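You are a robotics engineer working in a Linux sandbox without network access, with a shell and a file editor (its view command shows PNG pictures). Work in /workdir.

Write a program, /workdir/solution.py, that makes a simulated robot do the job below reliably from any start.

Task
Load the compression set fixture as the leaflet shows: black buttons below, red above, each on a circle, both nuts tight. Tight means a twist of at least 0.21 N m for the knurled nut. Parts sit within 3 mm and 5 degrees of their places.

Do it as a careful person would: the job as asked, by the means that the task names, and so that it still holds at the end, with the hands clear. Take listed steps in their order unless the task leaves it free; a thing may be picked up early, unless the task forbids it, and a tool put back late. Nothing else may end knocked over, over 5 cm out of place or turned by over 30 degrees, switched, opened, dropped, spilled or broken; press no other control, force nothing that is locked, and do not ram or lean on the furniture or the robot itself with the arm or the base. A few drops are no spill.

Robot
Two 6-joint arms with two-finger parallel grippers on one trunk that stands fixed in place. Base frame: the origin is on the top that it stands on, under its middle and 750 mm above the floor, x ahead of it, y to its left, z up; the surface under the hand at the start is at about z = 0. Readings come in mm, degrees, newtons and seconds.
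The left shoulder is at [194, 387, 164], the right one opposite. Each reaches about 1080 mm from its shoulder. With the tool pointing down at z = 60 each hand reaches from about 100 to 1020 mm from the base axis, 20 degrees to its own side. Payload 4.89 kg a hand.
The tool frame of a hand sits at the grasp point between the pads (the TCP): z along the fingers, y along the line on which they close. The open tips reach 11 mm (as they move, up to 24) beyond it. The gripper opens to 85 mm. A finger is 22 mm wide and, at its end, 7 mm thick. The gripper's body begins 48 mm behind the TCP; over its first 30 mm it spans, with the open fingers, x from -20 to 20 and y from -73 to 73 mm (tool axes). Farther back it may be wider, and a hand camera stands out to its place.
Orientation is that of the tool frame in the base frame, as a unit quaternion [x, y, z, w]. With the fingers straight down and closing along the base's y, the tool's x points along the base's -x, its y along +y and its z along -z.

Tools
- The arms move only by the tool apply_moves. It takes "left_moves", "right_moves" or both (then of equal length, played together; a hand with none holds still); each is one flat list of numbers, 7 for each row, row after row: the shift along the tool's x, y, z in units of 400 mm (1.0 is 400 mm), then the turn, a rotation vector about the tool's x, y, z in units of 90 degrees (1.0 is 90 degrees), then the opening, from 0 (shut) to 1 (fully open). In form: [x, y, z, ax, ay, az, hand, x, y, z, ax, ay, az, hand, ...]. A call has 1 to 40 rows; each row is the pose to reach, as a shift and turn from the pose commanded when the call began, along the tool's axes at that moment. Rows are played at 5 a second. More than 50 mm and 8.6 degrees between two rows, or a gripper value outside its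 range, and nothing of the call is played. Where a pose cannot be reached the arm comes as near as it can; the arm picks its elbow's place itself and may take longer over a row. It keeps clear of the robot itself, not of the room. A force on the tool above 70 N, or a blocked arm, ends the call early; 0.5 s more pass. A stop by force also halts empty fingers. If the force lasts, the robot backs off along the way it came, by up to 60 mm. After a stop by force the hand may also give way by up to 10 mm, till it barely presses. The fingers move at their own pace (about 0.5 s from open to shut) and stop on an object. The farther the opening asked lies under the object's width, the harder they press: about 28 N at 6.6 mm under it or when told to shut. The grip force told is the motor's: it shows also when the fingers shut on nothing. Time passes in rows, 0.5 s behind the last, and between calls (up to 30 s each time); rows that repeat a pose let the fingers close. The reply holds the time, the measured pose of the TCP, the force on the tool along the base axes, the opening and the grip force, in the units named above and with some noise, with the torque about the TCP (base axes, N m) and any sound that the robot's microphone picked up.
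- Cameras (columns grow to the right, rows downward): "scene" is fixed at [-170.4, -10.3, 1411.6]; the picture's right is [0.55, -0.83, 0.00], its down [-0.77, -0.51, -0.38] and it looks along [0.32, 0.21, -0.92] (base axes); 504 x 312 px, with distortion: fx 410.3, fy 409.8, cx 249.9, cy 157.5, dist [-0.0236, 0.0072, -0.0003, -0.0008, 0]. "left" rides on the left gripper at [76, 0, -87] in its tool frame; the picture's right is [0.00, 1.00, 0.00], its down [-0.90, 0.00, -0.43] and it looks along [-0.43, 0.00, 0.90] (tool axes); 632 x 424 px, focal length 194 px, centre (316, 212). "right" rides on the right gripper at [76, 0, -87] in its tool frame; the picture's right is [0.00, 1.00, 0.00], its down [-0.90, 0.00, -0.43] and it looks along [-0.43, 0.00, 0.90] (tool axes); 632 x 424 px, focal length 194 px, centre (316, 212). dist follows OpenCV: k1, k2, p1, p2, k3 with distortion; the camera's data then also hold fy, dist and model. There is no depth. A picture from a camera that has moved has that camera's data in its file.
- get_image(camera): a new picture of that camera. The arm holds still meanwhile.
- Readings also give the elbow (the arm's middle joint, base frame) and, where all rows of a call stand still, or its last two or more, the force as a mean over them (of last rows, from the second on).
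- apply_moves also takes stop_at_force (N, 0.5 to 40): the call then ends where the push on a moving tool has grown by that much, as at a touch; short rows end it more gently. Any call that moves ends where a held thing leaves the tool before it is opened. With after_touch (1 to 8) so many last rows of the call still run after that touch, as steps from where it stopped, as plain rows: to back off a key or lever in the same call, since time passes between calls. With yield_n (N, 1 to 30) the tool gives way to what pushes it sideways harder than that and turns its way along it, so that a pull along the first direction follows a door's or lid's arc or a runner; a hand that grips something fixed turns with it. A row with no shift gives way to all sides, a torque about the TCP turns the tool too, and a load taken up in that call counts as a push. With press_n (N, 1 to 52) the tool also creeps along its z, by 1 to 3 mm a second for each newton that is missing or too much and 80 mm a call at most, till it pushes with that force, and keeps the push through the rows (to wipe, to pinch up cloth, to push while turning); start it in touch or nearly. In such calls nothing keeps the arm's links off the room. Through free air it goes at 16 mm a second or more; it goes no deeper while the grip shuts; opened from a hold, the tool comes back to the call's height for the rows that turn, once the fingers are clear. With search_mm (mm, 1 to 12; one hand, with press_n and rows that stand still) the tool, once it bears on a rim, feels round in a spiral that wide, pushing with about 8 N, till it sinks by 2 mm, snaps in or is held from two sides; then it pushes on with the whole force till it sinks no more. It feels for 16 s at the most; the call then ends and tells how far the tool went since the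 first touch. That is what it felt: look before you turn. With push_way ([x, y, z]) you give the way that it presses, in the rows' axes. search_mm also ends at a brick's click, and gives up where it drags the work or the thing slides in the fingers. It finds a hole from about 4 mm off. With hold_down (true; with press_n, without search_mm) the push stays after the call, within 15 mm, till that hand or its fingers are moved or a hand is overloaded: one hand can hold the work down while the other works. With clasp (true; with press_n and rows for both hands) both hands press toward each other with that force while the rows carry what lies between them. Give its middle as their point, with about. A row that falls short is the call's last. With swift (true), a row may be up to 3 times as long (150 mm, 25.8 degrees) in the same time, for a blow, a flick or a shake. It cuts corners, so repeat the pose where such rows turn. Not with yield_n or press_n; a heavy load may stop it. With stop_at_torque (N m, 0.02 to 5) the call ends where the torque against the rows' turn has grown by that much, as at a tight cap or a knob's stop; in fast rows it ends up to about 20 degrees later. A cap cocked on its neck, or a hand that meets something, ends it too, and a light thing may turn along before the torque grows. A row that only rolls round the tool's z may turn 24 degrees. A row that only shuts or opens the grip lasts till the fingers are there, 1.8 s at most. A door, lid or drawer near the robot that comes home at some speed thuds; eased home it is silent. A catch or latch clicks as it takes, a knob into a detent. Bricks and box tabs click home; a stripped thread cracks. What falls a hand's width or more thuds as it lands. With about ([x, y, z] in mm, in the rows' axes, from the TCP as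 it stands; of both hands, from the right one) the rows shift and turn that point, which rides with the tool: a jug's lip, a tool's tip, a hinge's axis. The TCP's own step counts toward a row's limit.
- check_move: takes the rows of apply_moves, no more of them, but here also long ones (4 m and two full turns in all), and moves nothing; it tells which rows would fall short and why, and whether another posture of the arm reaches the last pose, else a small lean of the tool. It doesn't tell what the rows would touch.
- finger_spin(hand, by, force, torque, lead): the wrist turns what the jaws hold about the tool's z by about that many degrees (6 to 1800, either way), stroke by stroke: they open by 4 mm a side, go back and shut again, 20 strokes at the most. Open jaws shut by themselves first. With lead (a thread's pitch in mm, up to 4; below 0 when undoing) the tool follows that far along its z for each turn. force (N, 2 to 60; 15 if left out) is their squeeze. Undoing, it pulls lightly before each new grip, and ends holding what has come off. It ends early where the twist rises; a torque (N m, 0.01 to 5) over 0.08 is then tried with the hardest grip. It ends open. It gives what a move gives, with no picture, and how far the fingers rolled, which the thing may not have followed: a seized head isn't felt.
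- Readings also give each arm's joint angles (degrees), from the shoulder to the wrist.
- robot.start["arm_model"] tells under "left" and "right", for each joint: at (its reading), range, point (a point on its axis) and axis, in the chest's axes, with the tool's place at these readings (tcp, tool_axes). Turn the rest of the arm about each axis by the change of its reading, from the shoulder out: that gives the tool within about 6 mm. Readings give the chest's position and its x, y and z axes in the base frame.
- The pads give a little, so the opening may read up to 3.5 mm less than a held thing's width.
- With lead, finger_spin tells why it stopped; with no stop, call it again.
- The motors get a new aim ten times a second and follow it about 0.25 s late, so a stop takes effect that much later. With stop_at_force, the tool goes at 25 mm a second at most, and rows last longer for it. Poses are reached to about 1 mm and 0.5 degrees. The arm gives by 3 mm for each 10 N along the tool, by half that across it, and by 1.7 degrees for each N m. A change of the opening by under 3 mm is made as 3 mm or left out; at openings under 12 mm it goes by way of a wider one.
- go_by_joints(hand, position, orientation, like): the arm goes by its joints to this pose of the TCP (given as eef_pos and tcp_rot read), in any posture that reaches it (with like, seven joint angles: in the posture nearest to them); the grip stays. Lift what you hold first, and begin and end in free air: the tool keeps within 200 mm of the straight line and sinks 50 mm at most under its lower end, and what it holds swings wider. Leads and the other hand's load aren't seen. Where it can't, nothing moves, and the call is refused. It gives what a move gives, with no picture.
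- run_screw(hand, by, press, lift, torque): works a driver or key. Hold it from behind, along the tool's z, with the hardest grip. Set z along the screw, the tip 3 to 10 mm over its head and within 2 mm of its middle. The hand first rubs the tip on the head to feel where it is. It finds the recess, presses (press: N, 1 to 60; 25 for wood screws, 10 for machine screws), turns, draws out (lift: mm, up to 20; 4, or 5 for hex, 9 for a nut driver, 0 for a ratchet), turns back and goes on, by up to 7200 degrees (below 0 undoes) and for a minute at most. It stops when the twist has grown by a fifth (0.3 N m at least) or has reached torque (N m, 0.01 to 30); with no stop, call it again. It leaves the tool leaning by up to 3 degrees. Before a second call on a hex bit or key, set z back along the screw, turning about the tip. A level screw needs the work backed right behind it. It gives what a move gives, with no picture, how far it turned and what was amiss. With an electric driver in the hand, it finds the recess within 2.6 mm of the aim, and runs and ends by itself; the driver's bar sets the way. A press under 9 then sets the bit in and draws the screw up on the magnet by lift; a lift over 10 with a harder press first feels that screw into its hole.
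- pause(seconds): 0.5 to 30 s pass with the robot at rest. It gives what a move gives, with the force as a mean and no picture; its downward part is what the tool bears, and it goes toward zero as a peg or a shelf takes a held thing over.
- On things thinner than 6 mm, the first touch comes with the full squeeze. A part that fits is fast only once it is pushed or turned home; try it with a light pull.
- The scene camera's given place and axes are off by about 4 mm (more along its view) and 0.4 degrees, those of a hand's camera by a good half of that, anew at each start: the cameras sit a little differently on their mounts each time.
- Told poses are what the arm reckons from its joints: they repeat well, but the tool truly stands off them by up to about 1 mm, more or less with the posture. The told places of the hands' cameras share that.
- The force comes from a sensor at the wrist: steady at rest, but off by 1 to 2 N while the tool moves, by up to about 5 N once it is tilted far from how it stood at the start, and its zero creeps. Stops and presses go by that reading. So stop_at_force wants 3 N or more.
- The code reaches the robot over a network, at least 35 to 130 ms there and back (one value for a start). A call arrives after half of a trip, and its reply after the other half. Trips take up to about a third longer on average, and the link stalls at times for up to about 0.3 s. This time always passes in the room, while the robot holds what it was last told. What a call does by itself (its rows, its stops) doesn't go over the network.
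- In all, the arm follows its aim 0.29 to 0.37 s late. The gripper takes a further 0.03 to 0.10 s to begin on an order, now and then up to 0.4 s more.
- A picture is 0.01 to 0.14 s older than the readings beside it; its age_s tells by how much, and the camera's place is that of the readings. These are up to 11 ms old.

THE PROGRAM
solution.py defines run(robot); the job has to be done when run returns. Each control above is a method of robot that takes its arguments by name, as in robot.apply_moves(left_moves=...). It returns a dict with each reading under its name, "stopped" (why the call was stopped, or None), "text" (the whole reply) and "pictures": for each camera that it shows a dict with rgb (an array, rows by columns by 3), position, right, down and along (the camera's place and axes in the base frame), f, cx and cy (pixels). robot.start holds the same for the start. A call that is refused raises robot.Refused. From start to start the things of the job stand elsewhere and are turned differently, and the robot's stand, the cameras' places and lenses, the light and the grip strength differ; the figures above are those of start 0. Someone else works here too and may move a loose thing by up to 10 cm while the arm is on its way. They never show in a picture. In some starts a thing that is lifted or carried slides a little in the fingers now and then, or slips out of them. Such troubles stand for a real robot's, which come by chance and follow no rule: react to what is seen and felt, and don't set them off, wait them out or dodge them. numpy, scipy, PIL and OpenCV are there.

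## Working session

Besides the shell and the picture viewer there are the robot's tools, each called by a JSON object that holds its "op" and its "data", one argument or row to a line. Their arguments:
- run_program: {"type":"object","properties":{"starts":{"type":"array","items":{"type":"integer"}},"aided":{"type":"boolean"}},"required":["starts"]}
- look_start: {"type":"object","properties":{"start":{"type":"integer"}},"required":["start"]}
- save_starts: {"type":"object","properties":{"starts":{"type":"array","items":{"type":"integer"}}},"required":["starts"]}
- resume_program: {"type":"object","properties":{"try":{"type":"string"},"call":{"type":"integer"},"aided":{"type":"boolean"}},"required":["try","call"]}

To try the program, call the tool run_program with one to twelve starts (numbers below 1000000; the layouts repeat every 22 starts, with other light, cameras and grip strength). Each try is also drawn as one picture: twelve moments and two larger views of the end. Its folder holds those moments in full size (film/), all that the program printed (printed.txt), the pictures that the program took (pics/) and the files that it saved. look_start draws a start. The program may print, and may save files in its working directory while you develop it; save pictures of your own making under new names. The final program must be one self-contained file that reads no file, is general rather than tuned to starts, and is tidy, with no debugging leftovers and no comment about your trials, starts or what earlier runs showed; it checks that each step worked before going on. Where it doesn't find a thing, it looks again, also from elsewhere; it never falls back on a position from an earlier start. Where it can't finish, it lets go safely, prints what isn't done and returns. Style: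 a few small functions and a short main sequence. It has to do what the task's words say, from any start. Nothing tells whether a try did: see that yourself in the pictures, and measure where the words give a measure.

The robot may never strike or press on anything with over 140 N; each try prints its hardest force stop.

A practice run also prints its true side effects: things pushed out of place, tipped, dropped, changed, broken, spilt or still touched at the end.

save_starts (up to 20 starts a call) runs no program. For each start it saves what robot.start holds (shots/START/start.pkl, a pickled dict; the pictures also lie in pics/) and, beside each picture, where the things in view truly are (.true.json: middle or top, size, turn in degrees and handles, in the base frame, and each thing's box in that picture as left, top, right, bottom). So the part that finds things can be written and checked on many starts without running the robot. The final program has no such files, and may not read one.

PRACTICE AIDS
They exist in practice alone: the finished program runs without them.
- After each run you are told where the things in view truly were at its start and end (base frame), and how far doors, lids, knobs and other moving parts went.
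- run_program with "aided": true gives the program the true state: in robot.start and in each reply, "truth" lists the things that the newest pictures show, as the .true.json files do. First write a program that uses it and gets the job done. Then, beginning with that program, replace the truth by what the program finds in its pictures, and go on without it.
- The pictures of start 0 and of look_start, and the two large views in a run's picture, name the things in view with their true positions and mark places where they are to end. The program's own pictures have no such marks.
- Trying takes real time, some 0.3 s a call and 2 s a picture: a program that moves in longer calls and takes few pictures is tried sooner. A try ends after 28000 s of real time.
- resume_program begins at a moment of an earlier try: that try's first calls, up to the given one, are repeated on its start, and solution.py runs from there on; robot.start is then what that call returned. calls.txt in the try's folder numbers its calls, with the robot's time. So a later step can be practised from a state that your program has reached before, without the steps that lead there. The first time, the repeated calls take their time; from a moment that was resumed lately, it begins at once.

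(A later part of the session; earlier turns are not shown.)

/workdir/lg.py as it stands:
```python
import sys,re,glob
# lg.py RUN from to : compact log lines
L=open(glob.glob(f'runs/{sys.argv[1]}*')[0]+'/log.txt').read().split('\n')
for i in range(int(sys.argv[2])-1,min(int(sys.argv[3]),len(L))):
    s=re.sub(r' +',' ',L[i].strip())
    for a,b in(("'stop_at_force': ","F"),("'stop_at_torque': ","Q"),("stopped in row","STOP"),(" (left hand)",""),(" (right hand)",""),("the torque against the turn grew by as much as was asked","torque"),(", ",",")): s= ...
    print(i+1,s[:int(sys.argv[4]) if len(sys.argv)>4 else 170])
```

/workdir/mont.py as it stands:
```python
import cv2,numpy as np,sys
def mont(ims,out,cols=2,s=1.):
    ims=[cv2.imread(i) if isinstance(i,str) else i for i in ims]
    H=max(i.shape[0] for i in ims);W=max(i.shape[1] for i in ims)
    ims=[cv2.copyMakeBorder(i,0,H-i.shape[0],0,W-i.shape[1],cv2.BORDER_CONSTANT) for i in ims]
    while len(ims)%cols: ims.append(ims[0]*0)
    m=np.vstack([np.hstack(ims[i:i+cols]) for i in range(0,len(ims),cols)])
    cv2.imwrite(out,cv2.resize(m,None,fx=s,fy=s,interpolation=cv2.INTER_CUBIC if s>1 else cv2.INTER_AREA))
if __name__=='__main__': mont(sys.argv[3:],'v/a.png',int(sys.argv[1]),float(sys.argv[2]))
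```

```bash
cd /workdir && python3 lg.py 054_start33 505 597 170; python3 rp.py 054_start33 full 2 1 68 69 71 72 75 77
```

```text
505 > hover left ([346.09 627.96 30. 104.39 0. 0. ])
506 #346 t546 l5 [346.3,627.2,110.2] [104.2 -0.1 0.1] F [-0.3,0.2,-0.2] T [-0.01,-0.04,-0.01] w 61.5 0.1
507 < hover [346.09 627.96 30. 104.39 0. 0. ]
508 #347 t548 l4 [346.1,629.0,55.6] [104.7 0.2 -0.3] F [-0.8,0.0,0.2] T [0.01,-0.11,-0.03] w 61.5 0.0
509 #348 t550 l8 {F8} [345.5,627.6,30.0] [104.2 -0. 0.2] F [-0.3,0.5,-0.5] T [-0.07,-0.04,-0.02] w 61.5 0.1
510 #349 t552 l4 [345.5,627.6,30.2] [104.2 0.1 0.1] F [-0.6,0.6,-0.2] T [0.0,-0.05,-0.06] w 50.0 39.1
511 #350 t553 l4 [346.3,626.8,109.5] [104.7 -0.1 -0.1] F [0.0,0.2,-6.3] T [-0.03,0.0,-0.03] w 50.0 39.3
512 < fetch (left,(0.00,0.00))
513 > deliver (platen,0.00,29.50) left (0.00,0.00)
514 > hover left ([ 250.67 276.43 45.95 -169.49 0.07 0.09],[250.28 276.3 45.95 10.51 0.07 0.09]) 50.50
515 #351 check left hand would fall (row 37: the arm would meet the robot's body; short by 3.0 mm and 0.0 degrees; another pos
516 #352 check left hand would fall (row 37: the arm would meet the robot's body; short by 3.0 mm and 0.0 degrees; another pos
517 #353 check left hand would fall (row 37: the arm would meet the robot's body; short by 3.0 mm and 0.0 degrees; another pos
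518 #355 t558 l18 [249.7,278.0,125.5] [10.3 0.1 0.2] F [-0.2,-0.2,-6.6] T [0.05,-0.02,-0.02] w 50.0 39.6
519 < hover [250.28 276.3 45.95 10.51 0.07 0.09]
520 #356 pic 61
521 > see_fixture -> False
522 #358 t563 l19 [258.8,231.4,120.6] [-79.4 0.1 -0.1] F [0.1,-0.3,-6.6] T [0.05,0.02,-0.02] w 50.0 39.0
523 #359 pic 62
524 > see_fixture -> base[249.67 276.18 0. ]y-169.4
525 > hover left ([ 249.86 276.24 45.95 -169.53 0.07 0.09],[249.48 276.12 45.95 10.47 0.07 0.09]) 50.50
526 #360 check left hand would fall (row 24: the arm would meet the robot's body; short by 3.0 mm and 0.0 degrees; another pos
527 #361 check left hand would fall (row 26: the arm would meet the robot's body; short by 3.0 mm and 0.0 degrees; another pos
528 #362 check left hand would fall (row 26: the arm would meet the robot's body; short by 3.0 mm and 0.0 degrees; another pos
529 #364 t568 l17 [249.4,275.9,125.5] [10.2 0. -0.1] F [-0.3,-0.3,-6.1] T [0.05,-0.04,-0.04] w 50.0 39.1
530 < hover [249.48 276.12 45.95 10.47 0.07 0.09]
531 > see_held_platen left
532 #365 pic 63
533 held [-0.11 -0.08 16.15] [-169.64 0.12 0.2 ]
534 < see_held_platen None
535 > thread_on left platen[249.67 276.18 29.5 ]y-169.4 [249.59 276.23 45.65 10.49 0.13 0.08]
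536 #366 t569 l3 [249.1,276.0,96.2] [10.7 0.3 0. ] F [0.3,-0.6,-6.2] T [0.09,0.03,-0.03] w 50.0 39.7
537 #367 t574 l21 {F6} [250.1,276.3,78.3] [10.6 -0. 0.1] F [-0.5,-0.5,-6.5] T [-0.07,-0.01,0.05] w 50.0 39.3
538 > lower left [250.1 276.3 45.65 10.49 0.13 0.08]
539 #368 t576 l8 {F8} [250.1,276.6,57.9] [10.6 -0. 0.1] F [0.4,-0.6,-5.7] T [-0.06,-0.01,0.06] w 50.0 39.1
540 #369 t579 l15 {F5} [249.6,276.4,45.7] [10.4 -0. 0.1] F [-1.3,-0.7,-6.3] T [0.05,-0.22,0.02] w 50.0 39.1 STOP 11: force; the commanded pose now lies on the row's line,as f
541 < lower None
542 < thread_on None
543 #370 t581 l4 [249.6,276.4,45.7] [10.4 -0. 0.1] F [-0.8,0.0,-0.2] T [0.01,-0.11,-0.01] w 61.1 0.1
544 #371 t583 l4 [250.9,275.9,125.6] [10.4 -0.1 0.1] F [-0.1,0.4,-0.9] T [-0.02,-0.02,-0.03] w 61.1 0.2
545 > inspect left ()
546 #372 pic 64
547 > see_fixture -> base[250.27 276.26 0. ]y-169.5
548 < inspect None
549 < deliver None
550 > fetch (ring,-76.00,37.50)
551 > reaches ring[324.99 290.13 37.5 ]y-169.5 left (-12.00,0.00) -> True
552 > hover left ([628.49 206.93 27.24 90. -12. 0. ],[627.99 207. 27.24 75. -12. 0. ],[628.98 207. 27.24 105. -12. 0. ])
553 #375 t588 l16 [627.6,189.1,103.8] [ 89.6 -12.1 0.3] F [0.6,0.1,-0.1] T [-0.01,0.09,0.01] w 35.3 0.1
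554 < hover [628.49 206.93 27.24 90. -12. 0. ]
555 > look_closely left ring[628.49 208.84 0. ]y0.0
556 #376 pic 65
557 < look_closely ring[627.11 207.12 0. ]y0.0
558 > hover left ([627.11 205.21 27.24 90. -12. 0. ]) -> [627.11 205.21 27.24 90. -12. 0. ]
559 #377 t590 l4 [627.4,200.0,52.4] [ 90.1 -12.1 0.2] F [0.0,0.2,0.1] T [0.0,0.01,-0.02] w 35.3 0.1
560 #378 t592 l8 {F8} [626.9,204.9,27.0] [ 90.2 -11.9 -0.3] F [0.0,0.4,-0.4] T [-0.04,-0.01,-0.01] w 35.3 0.1
561 #379 t594 l4 [626.9,204.8,27.1] [ 90.2 -11.9 -0.3] F [-0.1,0.1,0.0] T [0.01,0.0,-0.01] w 23.9 39.3
562 #380 t595 l4 [627.2,188.9,105.2] [ 89.6 -12.1 0.3] F [0.6,-0.1,-1.1] T [0.07,0.09,-0.02] w 23.9 38.9
563 < fetch (left,(-12.00,0.00))
564 > deliver (ring,-76.00,37.50) left (-12.00,0.00)
565 > hover left list21 42.50
566 #382 t598 l12 [314.2,274.7,141.8] [ 55.8 -11.7 -0.3] F [0.3,0.1,-0.5] T [0.01,0.05,-0.03] w 23.9 38.5
567 < hover [323.55 288.31 64.6 55.59 -11.86 -0.35]
568 #383 pic 66
569 > see_fixture -> base[250.24 276.31 0. ]y-169.4
570 > hover left list21 42.50 -> [323.5 288.48 64.6 55.68 -11.86 -0.35]
571 > see_held_platen left -> None
572 > thread_on left ring[324.94 290.31 37.5 ]y-169.4 [323.5 288.48 64.6 55.68 -11.86 -0.35]
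573 #384 t600 l3 [323.2,288.4,107.4] [ 55.6 -12.2 -0.7] F [-0.3,0.2,0.1] T [-0.02,-0.03,-0.02] w 23.9 39.0
574 #385 t605 l21 {F6} [323.1,288.8,89.4] [ 55.5 -11.6 -0.3] F [0.3,0.4,-0.7] T [-0.05,0.06,-0.01] w 23.9 39.2
575 > lower left [323.1 288.8 64.6 55.68 -11.86 -0.35]
576 #386 t607 l6 {F8} [323.6,288.5,77.0] [ 56. -12. -0.2] F [0.0,-0.2,-0.5] T [0.02,0.03,-0.01] w 23.9 39.3
577 #387 t610 l15 {F5} [323.6,288.5,64.3] [ 55.5 -11.6 -0.1] F [0.4,0.0,1.3] T [-0.03,0.03,-0.04] w 23.9 38.8 STOP 12: force; the commanded pose now lies on the row's line,as
578 < lower None
579 < thread_on None
580 #388 t612 l4 [323.6,288.5,64.3] [ 55.5 -11.6 -0.1] F [0.2,0.4,-0.1] T [-0.03,0.02,-0.03] w 34.9 0.0
581 #389 t613 l4 [313.6,275.5,142.2] [ 55.5 -11.6 -0.1] F [-0.1,0.8,-1.0] T [-0.08,-0.04,-0.04] w 34.9 0.1
582 > inspect left ()
583 #390 pic 67
584 > see_fixture -> base[250.51 276.01 0. ]y-169.5
585 < inspect None
586 < deliver None
587 > fetch (ring,76.00,37.50)
588 > rescue ring
589 > hover right ([309.98 366.75 25.47 195. 0. 0. ])
590 > park left
591 #392 t620 l20 [213.3,781.7,297.6] [114.7 -5.1 -0.1] F [-0.1,0.2,-0.7] T [-0.02,-0.02,-0.02] w 34.9 0.0
592 #393 t624 l20 [-350.2,668.1,428.1] [165.2 0.2 -0. ] F [-0.1,-0.7,-0.9] T [0.1,-0.01,-0.02] w 34.9 0.1
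593 < park True
594 #395 t628 r16 [474.9,70.6,242.5] [111.6 0.1 -0.2] F [0.3,-0.2,-0.5] T [0.03,0.0,-0.01] w 34.9 0.1
595 #396 t632 r16 [310.5,367.3,106.7] [-165.2 -0.3 -0.4] F [0.3,-0.2,1.0] T [0.02,0.02,-0.01] w 34.9 0.0
596 < hover [309.98 366.75 25.47 195. 0. 0. ]
597 > look_closely right ring[303.22 364.94 0. ]y0.0
```

View /workdir/v/a.png

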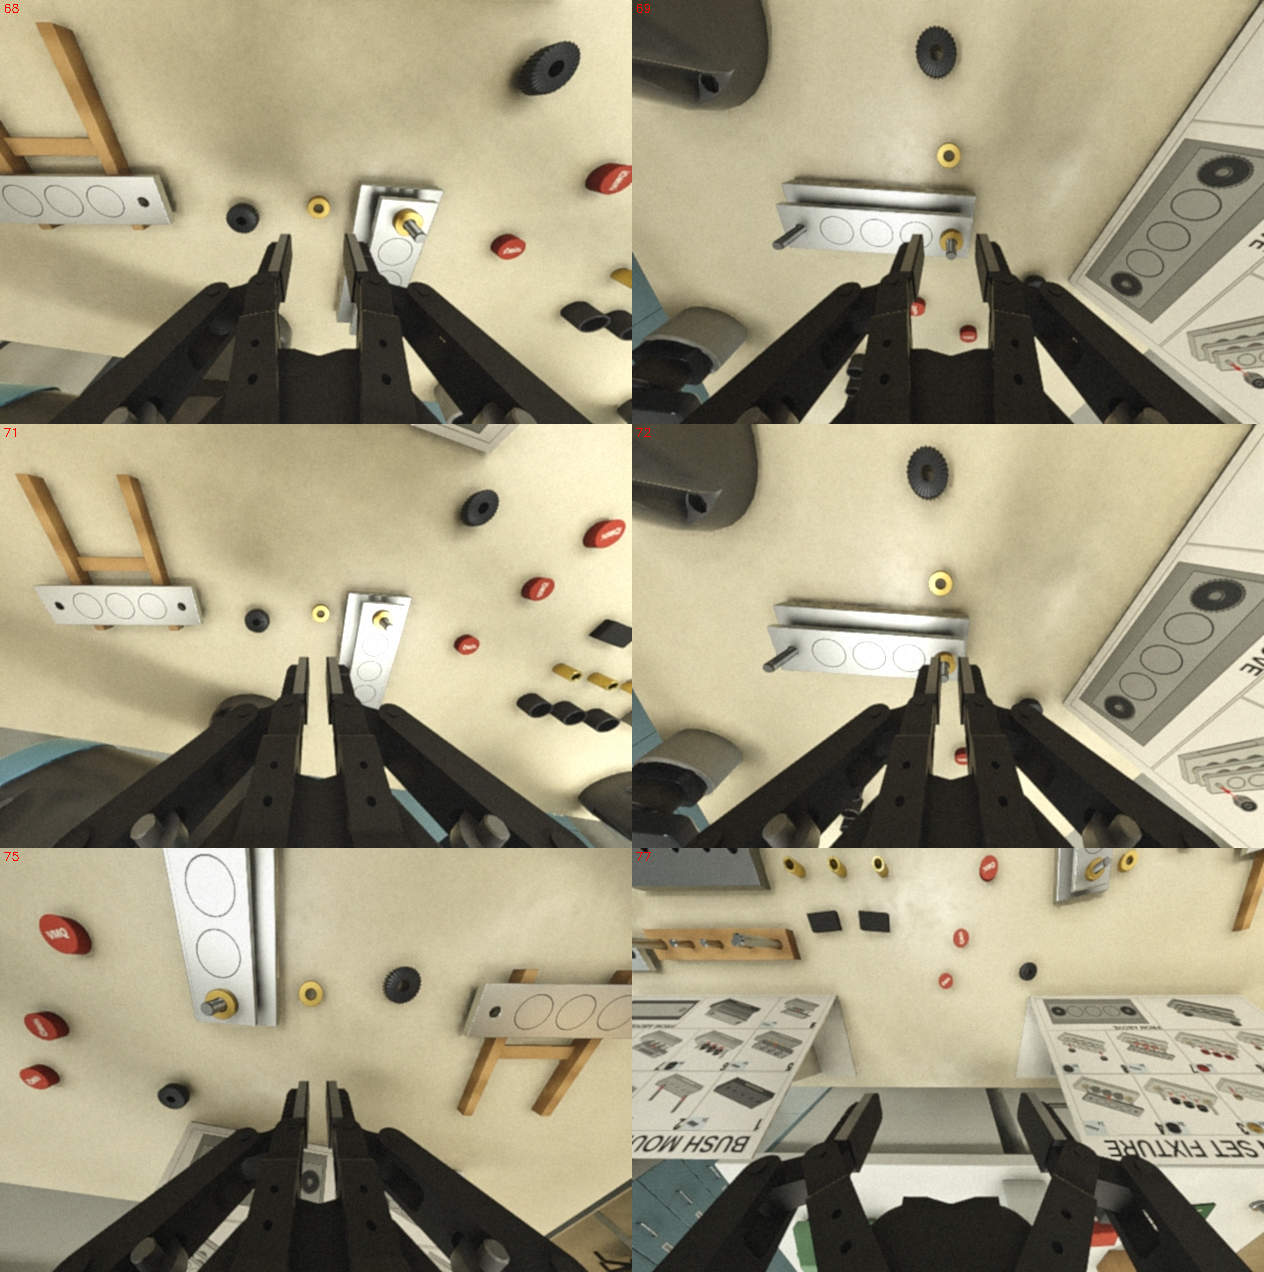

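```bash
cd /workdir && wc -l src/*.py solution.py && ls runs 2>/dev/null | tail -5; ls
```

```text
   401 src/a_vision.py
   148 src/b_motion.py
   105 src/c_arm.py
   864 src/d_job.py
    82 src/z_dev.py
  1518 solution.py
  3118 total
054_start29
054_start30
054_start33
054_start41
054_start60
a.txt
b.txt
build.sh
core.py
core_old.py
ds.py
e1.py
e2.py
e3.py
e4.py
e5.py
e6.py
ed.py
exp_a.py
exp_b.py
exp_c.py
exp_d.py
exp_e.py
exp_f.py
exp_g.py
exp_h.py
exp_head.py
exp_head2.py
exp_i.py
exp_nut.py
exp_probe.py
final_v1.py
final_v2.py
fits.pkl
lay.py
lg.py
lib0.py
m1.py
mont.py
old_rings.txt
pics
places.pkl
places_old.pkl
plan_new.txt
plan_old.txt
plates.pkl
prof0.pkl
prof1.pkl
r46.sh
rings.txt
rp.py
runs
shots
side.py
side2.py
side3.py
sm.py
solution.py
src
src_old1
src_old10
src_old11
src_old12_bad
src_old13
src_old2
src_old3
src_old4
src_old5
src_old6
src_old7
src_old8
src_old9
start0
t1.py
t10.py
t11.py
t12.py
t12.txt
t13.py
t14.py
t15.py
t16.py
t17.py
t18.py
t19.py
t2.py
t20.py
t21.py
t22.py
t23.py
t24.py
t25.py
t26.py
t27.py
t28.py
t29.py
t3.py
t30.py
t31.py
t32.py
t33.py
t34.py
t35.py
t36.py
t37.py
t38.py
t39.py
t4.py
t40.py
t41.py
t42.py
t43.py
t44.py
t45.py
t46.py
t47.py
t48.py
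t49.py
t5.py
t50.py
t51.py
t52.py
t53.py
t54.py
t55.py
t56.py
t6.py
t7.py
t8.py
t9.py
tn.py
tr.py
tw.py
up.py
v
xb.sh
xh.sh
xi.sh
```

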